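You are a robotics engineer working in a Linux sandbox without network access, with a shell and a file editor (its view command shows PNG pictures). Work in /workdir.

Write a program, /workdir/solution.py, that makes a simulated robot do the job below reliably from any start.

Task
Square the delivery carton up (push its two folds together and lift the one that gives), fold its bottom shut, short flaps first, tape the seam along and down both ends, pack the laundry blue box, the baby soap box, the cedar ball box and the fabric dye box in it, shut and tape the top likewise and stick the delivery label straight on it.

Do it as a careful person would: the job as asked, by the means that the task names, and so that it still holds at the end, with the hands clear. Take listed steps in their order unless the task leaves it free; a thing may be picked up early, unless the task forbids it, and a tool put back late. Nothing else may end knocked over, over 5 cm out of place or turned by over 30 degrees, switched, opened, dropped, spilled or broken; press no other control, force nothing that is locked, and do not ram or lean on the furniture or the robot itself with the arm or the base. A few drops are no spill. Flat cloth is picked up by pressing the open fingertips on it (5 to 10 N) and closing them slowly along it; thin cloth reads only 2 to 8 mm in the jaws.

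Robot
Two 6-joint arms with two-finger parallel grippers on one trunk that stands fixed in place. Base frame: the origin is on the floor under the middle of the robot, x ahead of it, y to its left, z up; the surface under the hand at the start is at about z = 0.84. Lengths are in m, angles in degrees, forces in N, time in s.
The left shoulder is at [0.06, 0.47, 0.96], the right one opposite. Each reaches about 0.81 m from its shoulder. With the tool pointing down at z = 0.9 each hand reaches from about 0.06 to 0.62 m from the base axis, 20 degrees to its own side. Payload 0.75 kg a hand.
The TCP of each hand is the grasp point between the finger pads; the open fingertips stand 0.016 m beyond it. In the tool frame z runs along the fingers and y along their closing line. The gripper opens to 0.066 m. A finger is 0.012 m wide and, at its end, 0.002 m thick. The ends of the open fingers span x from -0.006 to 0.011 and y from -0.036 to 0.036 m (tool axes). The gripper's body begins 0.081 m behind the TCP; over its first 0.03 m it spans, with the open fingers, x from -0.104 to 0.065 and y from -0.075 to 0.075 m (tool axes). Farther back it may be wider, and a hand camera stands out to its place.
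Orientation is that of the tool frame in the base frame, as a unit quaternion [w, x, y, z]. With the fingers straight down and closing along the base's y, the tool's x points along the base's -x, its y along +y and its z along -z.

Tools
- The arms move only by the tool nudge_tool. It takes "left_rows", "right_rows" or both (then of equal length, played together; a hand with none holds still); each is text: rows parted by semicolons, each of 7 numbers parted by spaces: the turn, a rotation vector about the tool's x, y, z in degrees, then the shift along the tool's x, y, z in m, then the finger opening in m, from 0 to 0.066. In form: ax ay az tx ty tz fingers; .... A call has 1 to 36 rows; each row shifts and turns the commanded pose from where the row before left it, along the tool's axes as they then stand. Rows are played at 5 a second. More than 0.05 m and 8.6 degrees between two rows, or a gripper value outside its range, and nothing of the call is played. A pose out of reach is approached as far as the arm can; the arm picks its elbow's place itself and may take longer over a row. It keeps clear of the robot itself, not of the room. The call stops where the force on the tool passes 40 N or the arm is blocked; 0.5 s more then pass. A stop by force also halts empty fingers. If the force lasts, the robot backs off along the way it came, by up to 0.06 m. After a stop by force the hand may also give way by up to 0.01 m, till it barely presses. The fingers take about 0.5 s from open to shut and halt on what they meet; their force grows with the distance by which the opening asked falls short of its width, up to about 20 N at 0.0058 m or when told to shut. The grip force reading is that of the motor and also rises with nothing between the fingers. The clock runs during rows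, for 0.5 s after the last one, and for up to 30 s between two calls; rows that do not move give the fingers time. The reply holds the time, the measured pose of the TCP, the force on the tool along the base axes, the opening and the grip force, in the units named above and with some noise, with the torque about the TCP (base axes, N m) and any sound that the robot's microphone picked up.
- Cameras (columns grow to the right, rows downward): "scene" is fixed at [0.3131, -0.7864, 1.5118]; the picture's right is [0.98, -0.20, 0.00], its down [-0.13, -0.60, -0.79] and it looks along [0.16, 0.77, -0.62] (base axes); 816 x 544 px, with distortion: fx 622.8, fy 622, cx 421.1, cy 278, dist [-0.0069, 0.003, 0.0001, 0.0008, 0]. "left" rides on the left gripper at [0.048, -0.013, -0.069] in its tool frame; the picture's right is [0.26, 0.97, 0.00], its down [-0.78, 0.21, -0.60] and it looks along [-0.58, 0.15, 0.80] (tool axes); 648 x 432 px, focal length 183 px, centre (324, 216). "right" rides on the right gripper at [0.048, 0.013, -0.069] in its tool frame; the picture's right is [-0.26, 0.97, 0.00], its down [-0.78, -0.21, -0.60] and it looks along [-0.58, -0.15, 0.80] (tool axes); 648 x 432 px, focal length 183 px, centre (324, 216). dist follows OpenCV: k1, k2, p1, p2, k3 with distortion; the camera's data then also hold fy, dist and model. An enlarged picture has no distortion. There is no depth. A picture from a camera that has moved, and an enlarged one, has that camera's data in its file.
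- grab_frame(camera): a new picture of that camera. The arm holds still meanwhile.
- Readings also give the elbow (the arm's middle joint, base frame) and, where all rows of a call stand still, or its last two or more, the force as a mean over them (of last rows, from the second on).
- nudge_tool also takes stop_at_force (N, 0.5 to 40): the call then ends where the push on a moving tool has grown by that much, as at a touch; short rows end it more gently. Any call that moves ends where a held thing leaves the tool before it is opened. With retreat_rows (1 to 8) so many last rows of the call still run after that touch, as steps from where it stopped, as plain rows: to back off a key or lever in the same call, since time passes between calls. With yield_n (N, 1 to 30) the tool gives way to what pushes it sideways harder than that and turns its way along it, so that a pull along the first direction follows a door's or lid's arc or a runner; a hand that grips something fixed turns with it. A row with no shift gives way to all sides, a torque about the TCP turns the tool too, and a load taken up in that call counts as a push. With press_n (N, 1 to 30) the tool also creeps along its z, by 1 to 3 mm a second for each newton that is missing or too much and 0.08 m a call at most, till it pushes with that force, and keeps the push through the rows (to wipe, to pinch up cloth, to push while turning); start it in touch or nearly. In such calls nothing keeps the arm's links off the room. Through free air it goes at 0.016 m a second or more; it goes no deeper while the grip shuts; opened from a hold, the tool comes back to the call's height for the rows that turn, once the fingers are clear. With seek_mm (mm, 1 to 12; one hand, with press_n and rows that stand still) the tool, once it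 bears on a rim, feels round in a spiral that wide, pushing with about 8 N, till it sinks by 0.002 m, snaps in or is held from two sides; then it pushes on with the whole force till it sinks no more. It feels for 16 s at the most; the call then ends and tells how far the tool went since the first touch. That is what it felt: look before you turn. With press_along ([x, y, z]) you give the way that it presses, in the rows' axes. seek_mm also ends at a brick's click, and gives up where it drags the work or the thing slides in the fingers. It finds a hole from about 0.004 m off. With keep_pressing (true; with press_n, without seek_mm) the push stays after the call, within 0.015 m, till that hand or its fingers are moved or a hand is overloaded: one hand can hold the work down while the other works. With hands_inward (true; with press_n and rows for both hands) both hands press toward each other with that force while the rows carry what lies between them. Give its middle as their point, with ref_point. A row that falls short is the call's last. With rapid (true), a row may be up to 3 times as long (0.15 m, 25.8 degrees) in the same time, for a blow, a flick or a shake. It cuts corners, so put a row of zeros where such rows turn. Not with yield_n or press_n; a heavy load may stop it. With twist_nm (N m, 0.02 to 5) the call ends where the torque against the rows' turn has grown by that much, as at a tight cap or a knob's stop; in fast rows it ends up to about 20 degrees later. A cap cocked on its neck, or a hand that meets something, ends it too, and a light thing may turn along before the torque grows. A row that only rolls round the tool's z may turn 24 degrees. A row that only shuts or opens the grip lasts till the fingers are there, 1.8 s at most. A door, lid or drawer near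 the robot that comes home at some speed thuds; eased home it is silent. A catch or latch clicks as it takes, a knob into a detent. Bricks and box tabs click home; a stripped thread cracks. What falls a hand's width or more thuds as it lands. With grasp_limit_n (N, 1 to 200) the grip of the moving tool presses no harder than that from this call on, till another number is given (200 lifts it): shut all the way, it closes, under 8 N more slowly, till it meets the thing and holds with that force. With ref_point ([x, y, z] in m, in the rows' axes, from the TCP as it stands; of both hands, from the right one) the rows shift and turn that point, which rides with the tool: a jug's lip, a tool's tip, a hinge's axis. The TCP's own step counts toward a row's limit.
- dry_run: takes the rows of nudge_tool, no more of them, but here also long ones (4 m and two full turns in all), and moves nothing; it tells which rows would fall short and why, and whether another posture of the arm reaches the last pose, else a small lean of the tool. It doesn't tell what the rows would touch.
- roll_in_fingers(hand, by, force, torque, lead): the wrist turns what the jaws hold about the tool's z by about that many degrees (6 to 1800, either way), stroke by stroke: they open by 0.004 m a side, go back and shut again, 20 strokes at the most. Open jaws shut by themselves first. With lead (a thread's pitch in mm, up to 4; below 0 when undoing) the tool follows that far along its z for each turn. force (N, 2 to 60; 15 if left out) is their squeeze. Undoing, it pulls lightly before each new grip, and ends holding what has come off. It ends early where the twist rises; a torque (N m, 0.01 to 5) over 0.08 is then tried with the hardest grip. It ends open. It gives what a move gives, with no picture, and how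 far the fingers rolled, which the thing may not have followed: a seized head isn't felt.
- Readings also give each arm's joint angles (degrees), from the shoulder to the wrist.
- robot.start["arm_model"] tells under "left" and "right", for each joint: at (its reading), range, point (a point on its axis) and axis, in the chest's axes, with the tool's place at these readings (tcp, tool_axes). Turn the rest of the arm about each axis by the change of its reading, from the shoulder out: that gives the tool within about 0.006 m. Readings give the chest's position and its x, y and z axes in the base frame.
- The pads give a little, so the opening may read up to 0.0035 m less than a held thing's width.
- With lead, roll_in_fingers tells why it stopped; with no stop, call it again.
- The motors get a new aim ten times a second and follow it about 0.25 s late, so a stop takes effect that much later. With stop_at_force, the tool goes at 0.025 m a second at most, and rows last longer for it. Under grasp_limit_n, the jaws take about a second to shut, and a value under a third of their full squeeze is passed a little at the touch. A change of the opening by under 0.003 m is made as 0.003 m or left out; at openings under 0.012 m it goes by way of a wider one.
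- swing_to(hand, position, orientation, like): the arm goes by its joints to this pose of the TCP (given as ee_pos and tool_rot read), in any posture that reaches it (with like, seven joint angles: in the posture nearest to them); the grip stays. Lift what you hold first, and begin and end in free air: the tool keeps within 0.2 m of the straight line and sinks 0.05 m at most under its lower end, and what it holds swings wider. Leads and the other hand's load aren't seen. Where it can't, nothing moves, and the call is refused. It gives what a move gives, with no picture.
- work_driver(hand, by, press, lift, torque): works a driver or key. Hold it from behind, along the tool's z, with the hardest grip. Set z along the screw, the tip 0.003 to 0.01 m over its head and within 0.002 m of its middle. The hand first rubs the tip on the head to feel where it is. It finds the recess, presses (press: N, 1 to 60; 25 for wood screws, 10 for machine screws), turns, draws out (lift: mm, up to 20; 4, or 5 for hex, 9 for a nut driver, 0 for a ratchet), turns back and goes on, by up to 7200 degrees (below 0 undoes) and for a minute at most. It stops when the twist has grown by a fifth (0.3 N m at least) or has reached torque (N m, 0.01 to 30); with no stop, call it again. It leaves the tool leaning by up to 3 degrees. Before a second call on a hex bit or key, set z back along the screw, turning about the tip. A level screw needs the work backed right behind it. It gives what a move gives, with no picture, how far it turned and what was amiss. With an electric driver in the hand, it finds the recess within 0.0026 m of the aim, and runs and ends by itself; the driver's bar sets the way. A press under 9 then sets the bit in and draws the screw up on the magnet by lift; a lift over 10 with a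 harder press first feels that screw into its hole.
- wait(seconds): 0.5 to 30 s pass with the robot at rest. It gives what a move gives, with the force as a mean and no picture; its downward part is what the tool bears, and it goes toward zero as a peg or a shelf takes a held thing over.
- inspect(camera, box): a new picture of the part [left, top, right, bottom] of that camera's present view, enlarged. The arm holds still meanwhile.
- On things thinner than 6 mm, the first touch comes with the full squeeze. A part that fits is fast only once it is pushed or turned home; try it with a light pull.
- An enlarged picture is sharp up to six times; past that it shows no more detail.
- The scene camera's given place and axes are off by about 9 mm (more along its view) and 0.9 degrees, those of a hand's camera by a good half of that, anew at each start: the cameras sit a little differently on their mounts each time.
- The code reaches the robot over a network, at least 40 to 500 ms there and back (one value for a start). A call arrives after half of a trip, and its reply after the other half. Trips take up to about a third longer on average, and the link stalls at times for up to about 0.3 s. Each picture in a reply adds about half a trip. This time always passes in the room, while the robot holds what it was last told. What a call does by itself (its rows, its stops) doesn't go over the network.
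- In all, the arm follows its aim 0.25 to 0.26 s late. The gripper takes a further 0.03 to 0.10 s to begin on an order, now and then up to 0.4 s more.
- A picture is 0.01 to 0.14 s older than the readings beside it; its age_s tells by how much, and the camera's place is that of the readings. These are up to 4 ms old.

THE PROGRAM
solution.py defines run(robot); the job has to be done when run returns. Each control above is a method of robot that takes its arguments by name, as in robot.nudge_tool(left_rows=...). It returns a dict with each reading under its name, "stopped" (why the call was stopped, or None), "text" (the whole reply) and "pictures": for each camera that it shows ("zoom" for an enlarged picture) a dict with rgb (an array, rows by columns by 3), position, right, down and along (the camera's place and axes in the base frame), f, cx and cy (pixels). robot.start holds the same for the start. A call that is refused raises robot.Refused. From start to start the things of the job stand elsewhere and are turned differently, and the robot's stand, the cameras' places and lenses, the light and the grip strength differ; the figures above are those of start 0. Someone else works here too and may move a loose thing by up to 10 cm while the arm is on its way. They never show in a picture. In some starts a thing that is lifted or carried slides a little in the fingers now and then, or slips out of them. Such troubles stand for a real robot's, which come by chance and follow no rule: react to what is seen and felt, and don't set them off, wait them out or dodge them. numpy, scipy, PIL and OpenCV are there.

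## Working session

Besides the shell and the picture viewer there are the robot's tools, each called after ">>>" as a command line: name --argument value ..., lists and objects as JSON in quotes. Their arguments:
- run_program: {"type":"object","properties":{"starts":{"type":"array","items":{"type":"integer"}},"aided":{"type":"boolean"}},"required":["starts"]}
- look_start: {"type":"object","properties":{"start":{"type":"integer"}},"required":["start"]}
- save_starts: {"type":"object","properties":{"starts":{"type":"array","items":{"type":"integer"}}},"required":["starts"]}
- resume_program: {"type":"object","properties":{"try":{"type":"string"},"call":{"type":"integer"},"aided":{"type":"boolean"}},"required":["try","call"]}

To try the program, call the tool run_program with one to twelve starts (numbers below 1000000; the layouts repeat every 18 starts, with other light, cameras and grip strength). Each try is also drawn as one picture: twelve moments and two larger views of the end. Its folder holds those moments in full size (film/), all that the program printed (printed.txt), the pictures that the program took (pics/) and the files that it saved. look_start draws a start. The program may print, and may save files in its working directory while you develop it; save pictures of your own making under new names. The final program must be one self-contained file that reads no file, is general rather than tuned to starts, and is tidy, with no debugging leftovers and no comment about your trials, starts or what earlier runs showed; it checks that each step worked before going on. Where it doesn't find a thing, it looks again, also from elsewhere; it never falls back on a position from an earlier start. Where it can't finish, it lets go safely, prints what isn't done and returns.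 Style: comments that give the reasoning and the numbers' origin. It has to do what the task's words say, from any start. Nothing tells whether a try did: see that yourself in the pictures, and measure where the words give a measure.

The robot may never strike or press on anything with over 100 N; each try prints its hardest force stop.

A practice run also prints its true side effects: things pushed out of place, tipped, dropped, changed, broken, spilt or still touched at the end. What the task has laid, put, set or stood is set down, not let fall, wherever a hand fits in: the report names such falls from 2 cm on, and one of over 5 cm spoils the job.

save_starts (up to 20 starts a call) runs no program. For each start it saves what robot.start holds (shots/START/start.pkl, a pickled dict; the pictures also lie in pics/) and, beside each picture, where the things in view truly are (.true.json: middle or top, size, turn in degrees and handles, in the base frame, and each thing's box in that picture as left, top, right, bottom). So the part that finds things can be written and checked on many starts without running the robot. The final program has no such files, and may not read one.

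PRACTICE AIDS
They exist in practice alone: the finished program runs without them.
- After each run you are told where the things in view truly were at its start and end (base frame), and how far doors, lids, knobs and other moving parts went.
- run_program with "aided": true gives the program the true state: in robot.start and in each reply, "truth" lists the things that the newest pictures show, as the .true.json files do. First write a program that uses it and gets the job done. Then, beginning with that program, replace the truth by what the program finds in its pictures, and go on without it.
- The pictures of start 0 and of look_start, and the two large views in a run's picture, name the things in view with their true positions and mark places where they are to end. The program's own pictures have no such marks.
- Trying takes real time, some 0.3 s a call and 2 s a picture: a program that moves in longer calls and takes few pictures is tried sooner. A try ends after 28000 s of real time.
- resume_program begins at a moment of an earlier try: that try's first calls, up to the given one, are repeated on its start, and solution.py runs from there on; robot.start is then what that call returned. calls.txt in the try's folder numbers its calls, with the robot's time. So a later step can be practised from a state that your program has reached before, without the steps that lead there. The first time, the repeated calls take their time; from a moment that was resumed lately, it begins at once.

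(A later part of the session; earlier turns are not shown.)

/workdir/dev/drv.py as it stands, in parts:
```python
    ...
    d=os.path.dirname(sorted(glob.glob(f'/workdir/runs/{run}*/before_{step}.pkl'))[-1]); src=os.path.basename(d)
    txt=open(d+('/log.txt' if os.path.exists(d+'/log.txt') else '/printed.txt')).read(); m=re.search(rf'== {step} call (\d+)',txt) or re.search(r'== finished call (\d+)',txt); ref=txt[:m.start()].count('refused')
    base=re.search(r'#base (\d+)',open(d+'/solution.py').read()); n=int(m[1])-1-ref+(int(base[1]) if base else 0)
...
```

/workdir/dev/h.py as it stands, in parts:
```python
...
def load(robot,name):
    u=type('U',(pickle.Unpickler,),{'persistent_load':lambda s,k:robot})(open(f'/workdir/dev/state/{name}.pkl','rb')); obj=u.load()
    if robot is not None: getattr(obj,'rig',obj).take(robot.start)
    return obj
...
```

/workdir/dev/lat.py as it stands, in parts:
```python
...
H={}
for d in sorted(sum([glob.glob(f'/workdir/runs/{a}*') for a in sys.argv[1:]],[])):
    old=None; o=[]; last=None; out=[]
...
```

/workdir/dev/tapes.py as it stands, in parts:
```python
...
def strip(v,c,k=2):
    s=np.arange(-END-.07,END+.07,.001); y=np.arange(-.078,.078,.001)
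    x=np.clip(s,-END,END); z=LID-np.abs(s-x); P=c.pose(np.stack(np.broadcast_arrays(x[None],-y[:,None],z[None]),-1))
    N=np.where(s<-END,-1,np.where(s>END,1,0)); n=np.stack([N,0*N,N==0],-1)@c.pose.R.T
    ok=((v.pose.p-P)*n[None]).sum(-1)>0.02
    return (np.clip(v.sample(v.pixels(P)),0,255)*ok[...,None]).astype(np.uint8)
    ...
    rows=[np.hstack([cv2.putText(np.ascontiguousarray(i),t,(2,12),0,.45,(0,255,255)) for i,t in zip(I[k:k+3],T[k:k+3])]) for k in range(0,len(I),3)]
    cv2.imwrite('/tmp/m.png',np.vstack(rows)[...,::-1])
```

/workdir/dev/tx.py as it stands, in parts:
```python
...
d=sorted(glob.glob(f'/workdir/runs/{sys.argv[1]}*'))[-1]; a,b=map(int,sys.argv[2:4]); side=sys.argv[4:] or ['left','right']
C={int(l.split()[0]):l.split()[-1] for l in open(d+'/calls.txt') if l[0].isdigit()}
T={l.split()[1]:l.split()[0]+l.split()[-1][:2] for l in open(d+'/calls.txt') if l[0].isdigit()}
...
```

>>> run_program --starts '[2017,2018,2022,2023,2024,2025]'

```text
start 2017: the program ran to its end; ended at 1183 s after 828 calls; force stops 0; side effects: none; picture: runs/128_start2017/film.png
truly, at the start (base frame, m): laundry blue box middle [0.427, 0.199, 0.869], turned -90.0 degrees; delivery carton inside top [0.4, -0.115, 0.918], turned -90.0 degrees; baby soap box middle [0.427, 0.089, 0.868], turned -90.0 degrees; cedar ball box middle [0.342, 0.2, 0.87], turned -90.0 degrees; fabric dye box middle [0.342, 0.09, 0.867], turned -90.0 degrees; delivery label middle [0.552, 0.143, 0.926], turned -90.0 degrees; delivery carton left bottom flap middle [0.36, -0.08, 0.848], turned to 0.0 degrees (shut 90.0, open 0.0); delivery carton front bottom flap middle [0.356, -0.115, 0.842], turned to 0.0 degrees (shut 90.0, open 0.0); delivery carton left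 wall middle [0.445, -0.08, 0.848], turned to 2.0 degrees (shut 90.0, open 0.0); delivery carton back bottom flap middle [0.356, -0.265, 0.851], turned to 0.0 degrees (shut 90.0, open 0.0); delivery carton right bottom flap middle [0.36, -0.3, 0.844], turned to -0.0 degrees (shut 90.0, open 0.0); delivery carton back wall middle [0.445, -0.265, 0.851], turned to 178.0 degrees (shut 90.0, open 0.0); goods board middle [0.472, 0.144, 0.845], turned -90.0 degrees; delivery carton left top flap middle [0.53, -0.08, 0.848], turned to 0.0 degrees (shut 90.0, open 0.0); delivery carton front top flap middle [0.534, -0.115, 0.842], turned to 0.0 degrees (shut 90.0, open 0.0); delivery carton right wall middle [0.445, -0.3, 0.844], turned to 2.0 degrees (shut 90.0, open 0.0)
truly, at the end (base frame, m): delivery carton middle [0.288, -0.177, 0.892], turned 136.0 degrees; delivery label middle [0.321, -0.148, 0.945], turned -133.0 degrees; red tape gun middle [0.462, -0.467, 0.88], turned -4.0 degrees; tape gun board middle [0.463, -0.471, 0.845], turned -95.0 degrees; delivery carton left top flap middle [0.391, -0.172, 0.939], turned to 89.9 degrees (shut 90.0, open 0.0); delivery carton left wall middle [0.42, -0.198, 0.892], turned to 87.5 degrees (shut 90.0, open 0.0); delivery carton front top flap middle [0.315, -0.15, 0.943], turned to 90.2 degrees (shut 90.0, open 0.0)
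truly, parts that move: delivery carton left bottom flap turns from 90 (shut) to 0 (open) degrees: 0 at the start, 0 to 154 on the way, 89.7 at the end; delivery carton front bottom flap turns from 90 (shut) to 0 (open) degrees: 0 at the start, -0.1 to 90.4 on the way, 90 at the end; delivery carton left wall turns from 90 (shut) to 0 (open) degrees: 2 at the start, 2 to 133.3 on the way, 87.5 at the end; delivery carton back bottom flap turns from 90 (shut) to 0 (open) degrees: 0 at the start, -0.1 to 90.3 on the way, 90 at the end; delivery carton right bottom flap turns from 90 (shut) to 0 (open) degrees: -0 at the start, -0 to 154.4 on the way, 89.7 at the end; delivery carton back wall turns from 90 (shut) to 0 (open) degrees: 178 at the start, 46.7 to 178 on the way, 92.5 at the end; delivery carton left top flap turns from 90 (shut) to 0 (open) degrees: 0 at the start, 0 to 110.3 on the way, 89.9 at the end; delivery carton front top flap turns from 90 (shut) to 0 (open) degrees: 0 at the start, -61.2 to 90.3 on the way, 90.2 at the end
tape the bottom: the roller is caught

start 2018: the program ran to its end; ended at 1204 s after 744 calls; force stops 0; side effects: none; picture: runs/128_start2018/film.png
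truly, at the start (base frame, m): delivery carton middle [0.495, -0.065, 0.842], turned -90.0 degrees; laundry blue box middle [0.489, 0.25, 0.869], turned -90.0 degrees; delivery carton inside top [0.45, -0.065, 0.918], turned -90.0 degrees; baby soap box middle [0.489, 0.14, 0.868], turned -90.0 degrees; cedar ball box middle [0.404, 0.25, 0.87], turned -90.0 degrees; fabric dye box middle [0.404, 0.14, 0.867], turned -90.0 degrees; delivery label middle [0.614, 0.195, 0.926], turned -90.0 degrees; delivery carton front bottom flap middle [0.406, -0.065, 0.842], turned to 0.0 degrees (shut 90.0, open 0.0); delivery carton left bottom flap middle [0.41, -0.03, 0.848], turned to 0.0 degrees (shut 90.0, open 0.0); delivery carton back bottom flap middle [0.406, -0.215, 0.851], turned to 0.0 degrees (shut 90.0, open 0.0); delivery carton left wall middle [0.495, -0.03, 0.848], turned to 2.0 degrees (shut 90.0, open 0.0); delivery carton back wall middle [0.495, -0.215, 0.851], turned to 178.0 degrees (shut 90.0, open 0.0); delivery carton left top flap middle [0.58, -0.03, 0.848], turned to 0.0 degrees (shut 90.0, open 0.0); delivery carton front top flap middle [0.584, -0.065, 0.842], turned to 0.0 degrees (shut 90.0, open 0.0); delivery carton back top flap middle [0.584, -0.215, 0.851], turned to 0.0 degrees (shut 90.0, open 0.0)
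truly, at the end (base frame, m): delivery carton middle [0.328, -0.181, 0.892], turned 133.0 degrees; delivery label middle [0.362, -0.154, 0.945], turned -136.0 degrees; red tape gun middle [0.521, -0.415, 0.88], turned -1.0 degrees; tape gun board middle [0.524, -0.419, 0.845], turned -92.0 degrees; delivery carton front top flap middle [0.356, -0.155, 0.943], turned to 90.1 degrees (shut 90.0, open 0.0)
truly, parts that move: delivery carton front bottom flap turns from 90 (shut) to 0 (open) degrees: 0 at the start, -0.1 to 90.4 on the way, 90 at the end; delivery carton left bottom flap turns from 90 (shut) to 0 (open) degrees: 0 at the start, 0 to 153.4 on the way, 89.7 at the end; delivery carton back bottom flap turns from 90 (shut) to 0 (open) degrees: 0 at the start, 0 to 90.4 on the way, 90.1 at the end; delivery carton left wall turns from 90 (shut) to 0 (open) degrees: 2 at the start, 2 to 132.8 on the way, 88.6 at the end; delivery carton back wall turns from 90 (shut) to 0 (open) degrees: 178 at the start, 47.2 to 178 on the way, 91.4 at the end; delivery carton left top flap turns from 90 (shut) to 0 (open) degrees: 0 at the start, 0 to 109.2 on the way, 89.8 at the end; delivery carton front top flap turns from 90 (shut) to 0 (open) degrees: 0 at the start, -60.4 to 90.3 on the way, 90.1 at the end; delivery carton back top flap turns from 90 (shut) to 0 (open) degrees: 0 at the start, -70.5 to 90.6 on the way, 90 at the end

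start 2022: the program ran to its end; ended at 1099 s after 736 calls; force stops 0; side effects: none; picture: runs/128_start2022/film.png
truly, at the start (base frame, m): delivery carton middle [0.445, -0.015, 0.842], turned -90.0 degrees; laundry blue box middle [0.436, 0.287, 0.869], turned -88.0 degrees; delivery carton inside top [0.4, -0.015, 0.918], turned -90.0 degrees; baby soap box middle [0.439, 0.177, 0.868], turned -88.0 degrees; cedar ball box middle [0.351, 0.284, 0.87], turned -88.0 degrees; fabric dye box middle [0.354, 0.174, 0.867], turned -88.0 degrees; delivery label middle [0.563, 0.235, 0.926], turned -88.0 degrees; delivery carton front bottom flap middle [0.356, -0.015, 0.842], turned to 0.0 degrees (shut 90.0, open 0.0); delivery carton back bottom flap middle [0.356, -0.165, 0.851], turned to 0.0 degrees (shut 90.0, open 0.0); delivery carton left bottom flap middle [0.36, 0.02, 0.848], turned to 0.0 degrees (shut 90.0, open 0.0); delivery carton right bottom flap middle [0.36, -0.2, 0.844], turned to -0.0 degrees (shut 90.0, open 0.0); delivery carton back wall middle [0.445, -0.165, 0.851], turned to 178.0 degrees (shut 90.0, open 0.0); delivery carton left wall middle [0.445, 0.02, 0.848], turned to 2.0 degrees (shut 90.0, open 0.0); goods board middle [0.483, 0.233, 0.845], turned -88.0 degrees; delivery carton right wall middle [0.445, -0.2, 0.844], turned to 2.0 degrees (shut 90.0, open 0.0); delivery carton front top flap middle [0.534, -0.015, 0.842], turned to 0.0 degrees (shut 90.0, open 0.0)
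truly, at the end (base frame, m): delivery carton middle [0.287, -0.155, 0.892], turned 135.0 degrees; delivery label middle [0.319, -0.127, 0.945], turned -135.0 degrees; red tape gun middle [0.476, -0.377, 0.88], turned 1.0 degrees; tape gun board middle [0.477, -0.381, 0.845], turned -89.0 degrees; delivery carton left top flap middle [0.39, -0.152, 0.939], turned to 89.8 degrees (shut 90.0, open 0.0); delivery carton left wall middle [0.418, -0.178, 0.892], turned to 87.5 degrees (shut 90.0, open 0.0); goods board middle [0.483, 0.233, 0.845], turned -88.0 degrees; delivery carton front top flap middle [0.314, -0.128, 0.943], turned to 90.2 degrees (shut 90.0, open 0.0)
truly, parts that move: delivery carton front bottom flap turns from 90 (shut) to 0 (open) degrees: 0 at the start, -0.8 to 90.4 on the way, 90 at the end; delivery carton back bottom flap turns from 90 (shut) to 0 (open) degrees: 0 at the start, 0 to 90.4 on the way, 90 at the end; delivery carton left bottom flap turns from 90 (shut) to 0 (open) degrees: 0 at the start, 0 to 151.8 on the way, 89.7 at the end; delivery carton right bottom flap turns from 90 (shut) to 0 (open) degrees: -0 at the start, -0 to 151.5 on the way, 89.7 at the end; delivery carton back wall turns from 90 (shut) to 0 (open) degrees: 178 at the start, 48 to 178 on the way, 92.5 at the end; delivery carton left wall turns from 90 (shut) to 0 (open) degrees: 2 at the start, 2 to 132 on the way, 87.5 at the end; delivery carton right wall turns from 90 (shut) to 0 (open) degrees: 2 at the start, 2 to 87.7 on the way, 87.5 at the end; delivery carton front top flap turns from 90 (shut) to 0 (open) degrees: 0 at the start, -61.5 to 90.3 on the way, 90.2 at the end

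start 2023: the program ran to its end; ended at 1426 s after 759 calls; force stops 0; side effects: none; picture: runs/128_start2023/film.png
truly, at the start (base frame, m): delivery carton middle [0.445, -0.115, 0.842], turned -90.0 degrees; laundry blue box middle [0.429, 0.194, 0.869], turned -91.0 degrees; delivery carton inside top [0.4, -0.115, 0.918], turned -90.0 degrees; baby soap box middle [0.428, 0.084, 0.868], turned -91.0 degrees; cedar ball box middle [0.344, 0.195, 0.87], turned -91.0 degrees; fabric dye box middle [0.343, 0.085, 0.867], turned -91.0 degrees; delivery label middle [0.554, 0.137, 0.926], turned -91.0 degrees; delivery carton front bottom flap middle [0.356, -0.115, 0.842], turned to 0.0 degrees (shut 90.0, open 0.0); delivery carton left bottom flap middle [0.36, -0.08, 0.848], turned to 0.0 degrees (shut 90.0, open 0.0); delivery carton back bottom flap middle [0.356, -0.265, 0.851], turned to 0.0 degrees (shut 90.0, open 0.0); delivery carton left wall middle [0.445, -0.08, 0.848], turned to 2.0 degrees (shut 90.0, open 0.0); delivery carton back wall middle [0.445, -0.265, 0.851], turned to 178.0 degrees (shut 90.0, open 0.0); goods board middle [0.474, 0.138, 0.845], turned -91.0 degrees; delivery carton left top flap middle [0.53, -0.08, 0.848], turned to 0.0 degrees (shut 90.0, open 0.0); delivery carton front top flap middle [0.534, -0.115, 0.842], turned to 0.0 degrees (shut 90.0, open 0.0); delivery carton back top flap middle [0.534, -0.265, 0.851], turned to 0.0 degrees (shut 90.0, open 0.0)
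truly, at the end (base frame, m): delivery carton middle [0.28, -0.175, 0.892], turned 134.0 degrees; delivery label middle [0.313, -0.147, 0.945], turned -134.0 degrees; red tape gun middle [0.455, -0.487, 0.88], turned -1.0 degrees; tape gun board middle [0.458, -0.491, 0.845], turned -90.0 degrees; delivery carton left wall middle [0.412, -0.199, 0.892], turned to 87.7 degrees (shut 90.0, open 0.0); delivery carton front top flap middle [0.308, -0.148, 0.943], turned to 90.1 degrees (shut 90.0, open 0.0)
truly, parts that move: delivery carton front bottom flap turns from 90 (shut) to 0 (open) degrees: 0 at the start, -0.1 to 90.4 on the way, 90.1 at the end; delivery carton left bottom flap turns from 90 (shut) to 0 (open) degrees: 0 at the start, -0.1 to 152.3 on the way, 89.8 at the end; delivery carton back bottom flap turns from 90 (shut) to 0 (open) degrees: 0 at the start, -0.2 to 90.4 on the way, 90 at the end; delivery carton left wall turns from 90 (shut) to 0 (open) degrees: 2 at the start, 2 to 133 on the way, 87.7 at the end; delivery carton back wall turns from 90 (shut) to 0 (open) degrees: 178 at the start, 47 to 178 on the way, 92.3 at the end; delivery carton left top flap turns from 90 (shut) to 0 (open) degrees: 0 at the start, 0 to 110.6 on the way, 89.8 at the end; delivery carton front top flap turns from 90 (shut) to 0 (open) degrees: 0 at the start, -63.1 to 90.3 on the way, 90.1 at the end; delivery carton back top flap turns from 90 (shut) to 0 (open) degrees: 0 at the start, -70.4 to 90.6 on the way, 90 at the end

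start 2024: the program ran to its end; ended at 1215 s after 728 calls; force stops 0; side effects: none; picture: runs/128_start2024/film.png
truly, at the start (base frame, m): delivery carton middle [0.445, -0.115, 0.842], turned -90.0 degrees; laundry blue box middle [0.435, 0.2, 0.869], turned -90.0 degrees; delivery carton inside top [0.4, -0.115, 0.918], turned -90.0 degrees; baby soap box middle [0.435, 0.09, 0.868], turned -90.0 degrees; cedar ball box middle [0.35, 0.2, 0.87], turned -90.0 degrees; fabric dye box middle [0.35, 0.09, 0.867], turned -90.0 degrees; delivery label middle [0.56, 0.145, 0.926], turned -90.0 degrees; delivery carton left bottom flap middle [0.36, -0.08, 0.848], turned to 0.0 degrees (shut 90.0, open 0.0); delivery carton front bottom flap middle [0.356, -0.115, 0.842], turned to 0.0 degrees (shut 90.0, open 0.0); goods board middle [0.48, 0.145, 0.845], turned -90.0 degrees; delivery carton left wall middle [0.445, -0.08, 0.848], turned to 2.0 degrees (shut 90.0, open 0.0); delivery carton back bottom flap middle [0.356, -0.265, 0.851], turned to 0.0 degrees (shut 90.0, open 0.0); delivery carton right bottom flap middle [0.36, -0.3, 0.844], turned to -0.0 degrees (shut 90.0, open 0.0); delivery carton back wall middle [0.445, -0.265, 0.851], turned to 178.0 degrees (shut 90.0, open 0.0); label feeder middle [0.586, 0.145, 0.888], turned -90.0 degrees; delivery carton left top flap middle [0.53, -0.08, 0.848], turned to 0.0 degrees (shut 90.0, open 0.0)
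truly, at the end (base frame, m): delivery carton middle [0.281, -0.175, 0.892], turned 134.0 degrees; delivery label middle [0.314, -0.145, 0.945], turned -136.0 degrees; red tape gun middle [0.477, -0.494, 0.88], turned 0.0 degrees; tape gun board middle [0.48, -0.495, 0.845], turned -90.0 degrees; delivery carton left top flap middle [0.384, -0.174, 0.939], turned to 89.8 degrees (shut 90.0, open 0.0); delivery carton left wall middle [0.412, -0.2, 0.892], turned to 87.5 degrees (shut 90.0, open 0.0); delivery carton front top flap middle [0.309, -0.148, 0.943], turned to 90.1 degrees (shut 90.0, open 0.0)
truly, parts that move: delivery carton left bottom flap turns from 90 (shut) to 0 (open) degrees: 0 at the start, 0 to 151.4 on the way, 89.7 at the end; delivery carton front bottom flap turns from 90 (shut) to 0 (open) degrees: 0 at the start, -0.1 to 90.3 on the way, 90 at the end; delivery carton left wall turns from 90 (shut) to 0 (open) degrees: 2 at the start, 2 to 132.5 on the way, 87.5 at the end; delivery carton back bottom flap turns from 90 (shut) to 0 (open) degrees: 0 at the start, 0 to 90.3 on the way, 90 at the end; delivery carton right bottom flap turns from 90 (shut) to 0 (open) degrees: -0 at the start, -0 to 147.3 on the way, 89.7 at the end; delivery carton back wall turns from 90 (shut) to 0 (open) degrees: 178 at the start, 47.5 to 178 on the way, 92.5 at the end; delivery carton left top flap turns from 90 (shut) to 0 (open) degrees: 0 at the start, 0 to 110.8 on the way, 89.8 at the end; delivery carton right wall turns from 90 (shut) to 0 (open) degrees: 2 at the start, 2 to 132.5 on the way, 87.5 at the end

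start 2025: the program ran to its end; ended at 1056 s after 727 calls; force stops 0; side effects: none; picture: runs/128_start2025/film.png
truly, at the start (base frame, m): delivery carton middle [0.445, -0.115, 0.842], turned -90.0 degrees; laundry blue box middle [0.434, 0.192, 0.869], turned -91.0 degrees; delivery carton inside top [0.4, -0.115, 0.918], turned -90.0 degrees; baby soap box middle [0.431, 0.082, 0.868], turned -91.0 degrees; cedar ball box middle [0.349, 0.195, 0.87], turned -91.0 degrees; fabric dye box middle [0.347, 0.085, 0.867], turned -91.0 degrees; delivery label middle [0.558, 0.134, 0.926], turned -91.0 degrees; delivery carton left bottom flap middle [0.36, -0.08, 0.848], turned to 0.0 degrees (shut 90.0, open 0.0); delivery carton front bottom flap middle [0.356, -0.115, 0.842], turned to 0.0 degrees (shut 90.0, open 0.0); delivery carton back bottom flap middle [0.356, -0.265, 0.851], turned to 0.0 degrees (shut 90.0, open 0.0); delivery carton left wall middle [0.445, -0.08, 0.848], turned to 2.0 degrees (shut 90.0, open 0.0); delivery carton back wall middle [0.445, -0.265, 0.851], turned to 178.0 degrees (shut 90.0, open 0.0); delivery carton left top flap middle [0.53, -0.08, 0.848], turned to 0.0 degrees (shut 90.0, open 0.0); delivery carton front top flap middle [0.534, -0.115, 0.842], turned to 0.0 degrees (shut 90.0, open 0.0); delivery carton back top flap middle [0.534, -0.265, 0.851], turned to 0.0 degrees (shut 90.0, open 0.0); goods board middle [0.478, 0.136, 0.845], turned -91.0 degrees
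truly, at the end (base frame, m): delivery carton middle [0.277, -0.181, 0.892], turned 132.0 degrees; delivery label middle [0.311, -0.157, 0.945], turned -137.0 degrees; red tape gun middle [0.459, -0.482, 0.88], turned 2.0 degrees; tape gun board middle [0.46, -0.485, 0.845], turned -89.0 degrees; delivery carton front top flap middle [0.306, -0.155, 0.943], turned to 90.1 degrees (shut 90.0, open 0.0)
truly, parts that move: delivery carton left bottom flap turns from 90 (shut) to 0 (open) degrees: 0 at the start, 0 to 150.9 on the way, 89.7 at the end; delivery carton front bottom flap turns from 90 (shut) to 0 (open) degrees: 0 at the start, -0.1 to 90.3 on the way, 90 at the end; delivery carton back bottom flap turns from 90 (shut) to 0 (open) degrees: 0 at the start, 0 to 90.3 on the way, 90 at the end; delivery carton left wall turns from 90 (shut) to 0 (open) degrees: 2 at the start, 2 to 132.9 on the way, 87.4 at the end; delivery carton back wall turns from 90 (shut) to 0 (open) degrees: 178 at the start, 47.1 to 178 on the way, 92.6 at the end; delivery carton left top flap turns from 90 (shut) to 0 (open) degrees: 0 at the start, 0 to 109.2 on the way, 89.8 at the end; delivery carton front top flap turns from 90 (shut) to 0 (open) degrees: 0 at the start, -60.8 to 90.3 on the way, 90.1 at the end; delivery carton back top flap turns from 90 (shut) to 0 (open) degrees: 0 at the start, -70.2 to 90.5 on the way, 90.1 at the end
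```

```bash
cd /workdir/runs/128_start2017; cat pics/$(ls pics | grep json | sed -n 100p); echo; grep -n wait calls.txt | tr '\n' ';'; echo; grep -c grab calls.txt; ls pics | grep png | wc -l; grep grab calls.txt | tail -3; ls pics | tail -4; grep -v -E 'nudge|swing|grab|wait' calls.txt | head; sed -n '/^class View/,/def sample/p' /workdir/src/e_see.py
```

```text
{"position": [0.2784, -0.7097, 1.5837], "right": [0.9706, -0.2406, 0.0], "down": [-0.1708, -0.689, -0.7044], "along": [0.1695, 0.6837, -0.7098], "f": 640.8, "cx": 421.1, "cy": 278.0, "fy": 640.0, "dist": [-0.0069, 0.003, 0.0001, 0.0008, 0], "model": "radial", "age_s": 0.124}
76:76 114.3 s wait;115:115 184.1 s wait;127:127 211.4 s wait;134:134 233.3 s wait;155:155 267.1 s wait;428:428 631.0 s wait;604:604 853.1 s wait;634:634 917.9 s wait;
228
231
816 1175.7 s grab_frame
817 1175.9 s grab_frame
819 1177.9 s grab_frame
854_scene.json
854_scene.png
856_right.json
856_right.png
class View:
    """A picture, where its camera truly was, and what of the robot stood in its way."""

    def __init__(self, picture, rig, camera):
        self.camera, self.arm = camera, {arm.name: arm for arm in rig.arms}.get(camera)
        self.rig, self.states = rig, {arm: (arm.read, arm.opening) for arm in rig.arms}
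        self.told = Pose(picture['position'], np.column_stack([picture[key] for key in ('right', 'down', 'along')]))
        if self.arm:
            self.told = self.arm.forward(self.arm.read, self.arm.drawn).inv() * self.told
        self.focal = vec(picture['f'], picture.get('fy', picture['f']))
        self.centre, self.lens = vec(picture['cx'], picture['cy']) - 0.5, picture.get('dist')
        self.raw = cv2.GaussianBlur(picture['rgb'].astype(np.float32), (0, 0), 0.7)
        self.size = vec(*self.raw.shape[1::-1])
        self.update()

    def placed(self, mount, error=None, base=None):
        """The camera's pose, if it sits off by `mount`, and its arm stands at `base` and reads short by `error`."""
        pose = nudged(mount, self.told.p) * self.told
        return self.arm.forward(self.states[self.arm][0] + error, base) * pose if self.arm else pose

    def update(self):
        """Work out colours, pose and hidden parts from the calibration as it now stands."""
        gains = np.float32(self.rig.tints[self.camera])
        self.ceiling = 255 * gains.min()
        self.rgb = np.minimum(self.raw * gains, self.ceiling)  # what is overexposed stays white
        self.pose = self.placed(self.arm.mount, self.arm.error) if self.arm else self.placed(self.rig.mount)
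        self.hidden = np.concatenate([arm.solid(read + arm.error, opening)[-6 if arm is self.arm else 0:]
                                      for arm, (read, opening) in self.states.items()])

    def pixels(self, points, pose=None):
        pose = pose or self.pose
        seen = (points - pose.p) @ pose.R
        flat = seen[..., :2] / np.maximum(seen[..., 2:], 1e-3)
        if self.lens is not None:
            (k1, k2, p1, p2, k3), r = self.lens, np.minimum((flat * flat).sum(-1, keepdims=True), 2)
            flat = flat * (1 + r * (k1 + r * (k2 + r * k3)) + 2 * (flat @ vec(p2, p1))[..., None]) + r * vec(p2, p1)
        return self.centre + self.focal * flat

    def inside(self, pixels):
        return ((pixels > 3) & (pixels < self.size - 4)).all(-1)

    def sees(self, points, blocks=()):
        hidden = np.concatenate([self.hidden, blocks]) if len(blocks) else self.hidden
        return self.inside(self.pixels(points)) & ~ray_hits(self.pose.p, points, hidden, 0.99)

    def sample(self, pixels, image=None):
```

```bash
cat > /workdir/dev/chk.py <<'E'
"""python3 dev/chk.py RUN...: per unaided try one row: bottom tape (left cam, right cam), packed, top tape (left, right), label -> /tmp/m.png"""
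import sys,glob,json,cv2,numpy as np,re,math
W,H=260,190
def crop(f,zoom=1.0,at=None):
    im=cv2.imread(f); j=json.load(open(f[:-3]+'json'))
    # centre on the card-coloured blob nearest to the middle of the free part
    hsv=cv2.cvtColor(cv2.GaussianBlur(im,(0,0),2),cv2.COLOR_BGR2HSV)
    cx,cy=at or (324+(-35 if 'left' in f else 35),120)
    w,h=int(W*zoom),int(H*zoom); x=int(np.clip(cx-w/2,0,im.shape[1]-w)); y=int(np.clip(cy-h/2,0,im.shape[0]-h))
    o=cv2.resize(im[y:y+h,x:x+w],(W,H),interpolation=cv2.INTER_CUBIC); o=(255*(o/255.)**.8).astype(np.uint8)
    cv2.putText(o,f.split('/')[-1][:-4],(3,H-5),0,.4,(0,255,0),1); return o
rows=[]
for d in sorted(sum([glob.glob(f'/workdir/runs/{a}*') for a in sys.argv[1:]],[])):
    calls=[l.split() for l in open(d+'/calls.txt')]; grabs=[int(c[0]) for c in calls if c[3]=='grab_frame']; waits=[int(c[0]) for c in calls if c[3]=='wait']
    pics=[f for f in sorted(glob.glob(d+'/pics/*.png'),key=lambda f:int(f.split('/')[-1].split('_')[0])) if not f.split('/')[-1].startswith('000')]
    cam=[f.split('_')[-1][:-4] for f in pics]; J=[json.load(open(f[:-3]+'json')) for f in pics]
    def hd(j): a=j['along']; return math.degrees(math.atan2(a[1],a[0])),math.degrees(math.asin(-a[2]))
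    T=[k for k in range(6,len(pics)) if cam[k-6:k+1]==['left','right','scene']*2+['right'] and grabs[k-1]-grabs[k-4]==3 and J[k]['position'][1]<-.25 and J[k]['position'][0]>.3]
    bot=[k for k in T if J[k]['position'][2]>0 and grabs[k]<waits[-3]]; top=[k for k in T if grabs[k]>waits[-1]]
    row=[]
    z=np.zeros((H,W,3),np.uint8)
    row+=[crop(pics[bot[-1]-3],.7),crop(pics[bot[-1]],.8)] if bot else [z,z]
    k=max(k for k in range(len(pics)) if grabs[k]<waits[-2] and cam[k]=='right' and cam[k+1]=='left' and cam[k-1]!='left') if len(waits)>3 else None
    ks=[k for k in range(len(pics)-1) if grabs[k]<waits[-2] and cam[k]=='right' and cam[k-1]=='left' and cam[k-2]=='right' and cam[k+1]!='scene']
    row+=[crop(pics[ks[-1]],1.5,(350,140))] if ks else [z]
    row+=[crop(pics[top[-1]-3],.7),crop(pics[top[-1]],.8)] if top else [z,z]
    row+=[crop(pics[-1],.7)]
    cv2.putText(row[0],d.split('start')[-1],(3,14),0,.5,(0,255,255),1); rows.append(np.hstack(row))
    print(d[14:],len(bot),len(top),open(d+'/printed.txt').read().strip().replace('\n',' | '))
cv2.imwrite('/tmp/m.png',np.vstack(rows))
E
cd /workdir/dev; python3 chk.py 128
```

```text
128_start2017 1 1 tape the bottom: the roller is caught
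128_start2018 1 1 
128_start2022 1 1 
128_start2023 1 1 
128_start2024 1 1 
128_start2025 1 1 
```

View /tmp/m.png

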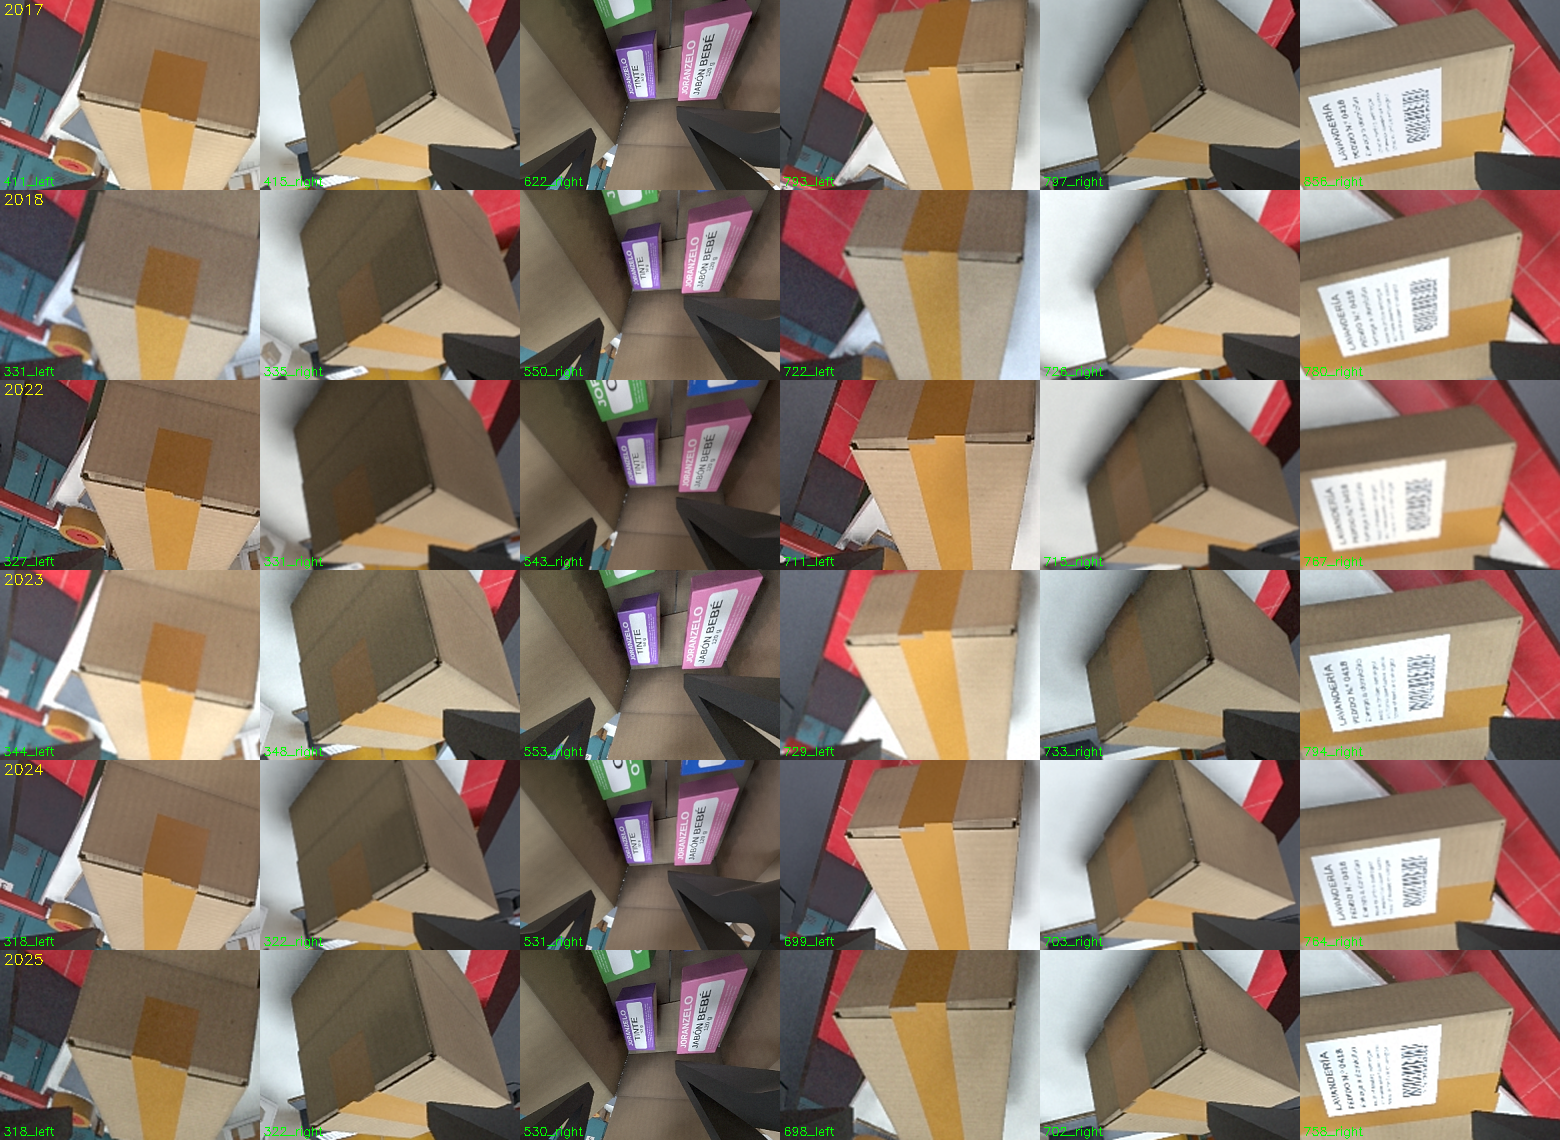

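```bash
cd /workdir/dev; python3 chk.py 127; cp /tmp/m.png /tmp/m1.png; sed -n '186,262p' ../runs/128_start2017/calls.txt | awk '{printf "%s:%s:%s ", $1,$2,substr($4,1,2)}'
```

```text
127_start2016 1 1 
127_start2019 1 1 
127_start2020 1 1 
127_start2021 1 1 
127_start2026 1 1 pack the laundry blue box: what the left hand held has slipped out | pack the fabric dye box: what the left hand held has slipped out
127_start2030 1 1 
186:310.8:gr 187:310.9:gr 188:312.9:sw 189:313.0:gr 190:313.2:gr 191:313.3:gr 192:314.6:nu 193:315.4:nu 194:316.4:nu 195:322.0:nu 196:325.5:sw 197:326.5:sw 198:326.6:gr 199:326.8:gr 200:330.6:nu 201:331.4:nu 202:332.2:nu 203:333.6:nu 204:334.4:nu 205:335.2:nu 206:336.4:nu 207:336.5:gr 208:336.6:gr 209:338.2:nu 210:339.0:nu 211:341.2:nu 212:344.7:nu 213:344.8:gr 214:344.9:gr 215:345.9:nu 216:346.7:nu 217:347.9:nu 218:348.7:nu 219:349.7:nu 220:350.9:nu 221:354.3:nu 222:355.9:sw 223:358.1:sw 224:359.7:sw 225:361.5:nu 226:363.4:sw 227:363.5:gr 228:363.6:gr 229:363.8:gr 230:367.1:sw 231:368.7:nu 232:369.5:nu 233:370.3:nu 234:371.9:nu 235:375.3:nu 236:377.0:sw 237:377.1:gr 238:378.8:nu 239:380.6:sw 240:380.7:gr 241:380.9:gr 242:383.9:nu 243:386.2:sw 244:387.4:sw 245:390.4:sw 246:391.9:sw 247:392.9:nu 248:393.6:nu 249:394.4:nu 250:398.0:nu 251:399.2:nu 252:400.8:nu 253:402.2:sw 254:405.5:sw 255:405.6:gr 256:407.3:nu 257:408.5:sw 258:410.7:sw 259:410.8:gr 260:410.9:gr 261:413.4:sw 262:413.4:gr 
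```

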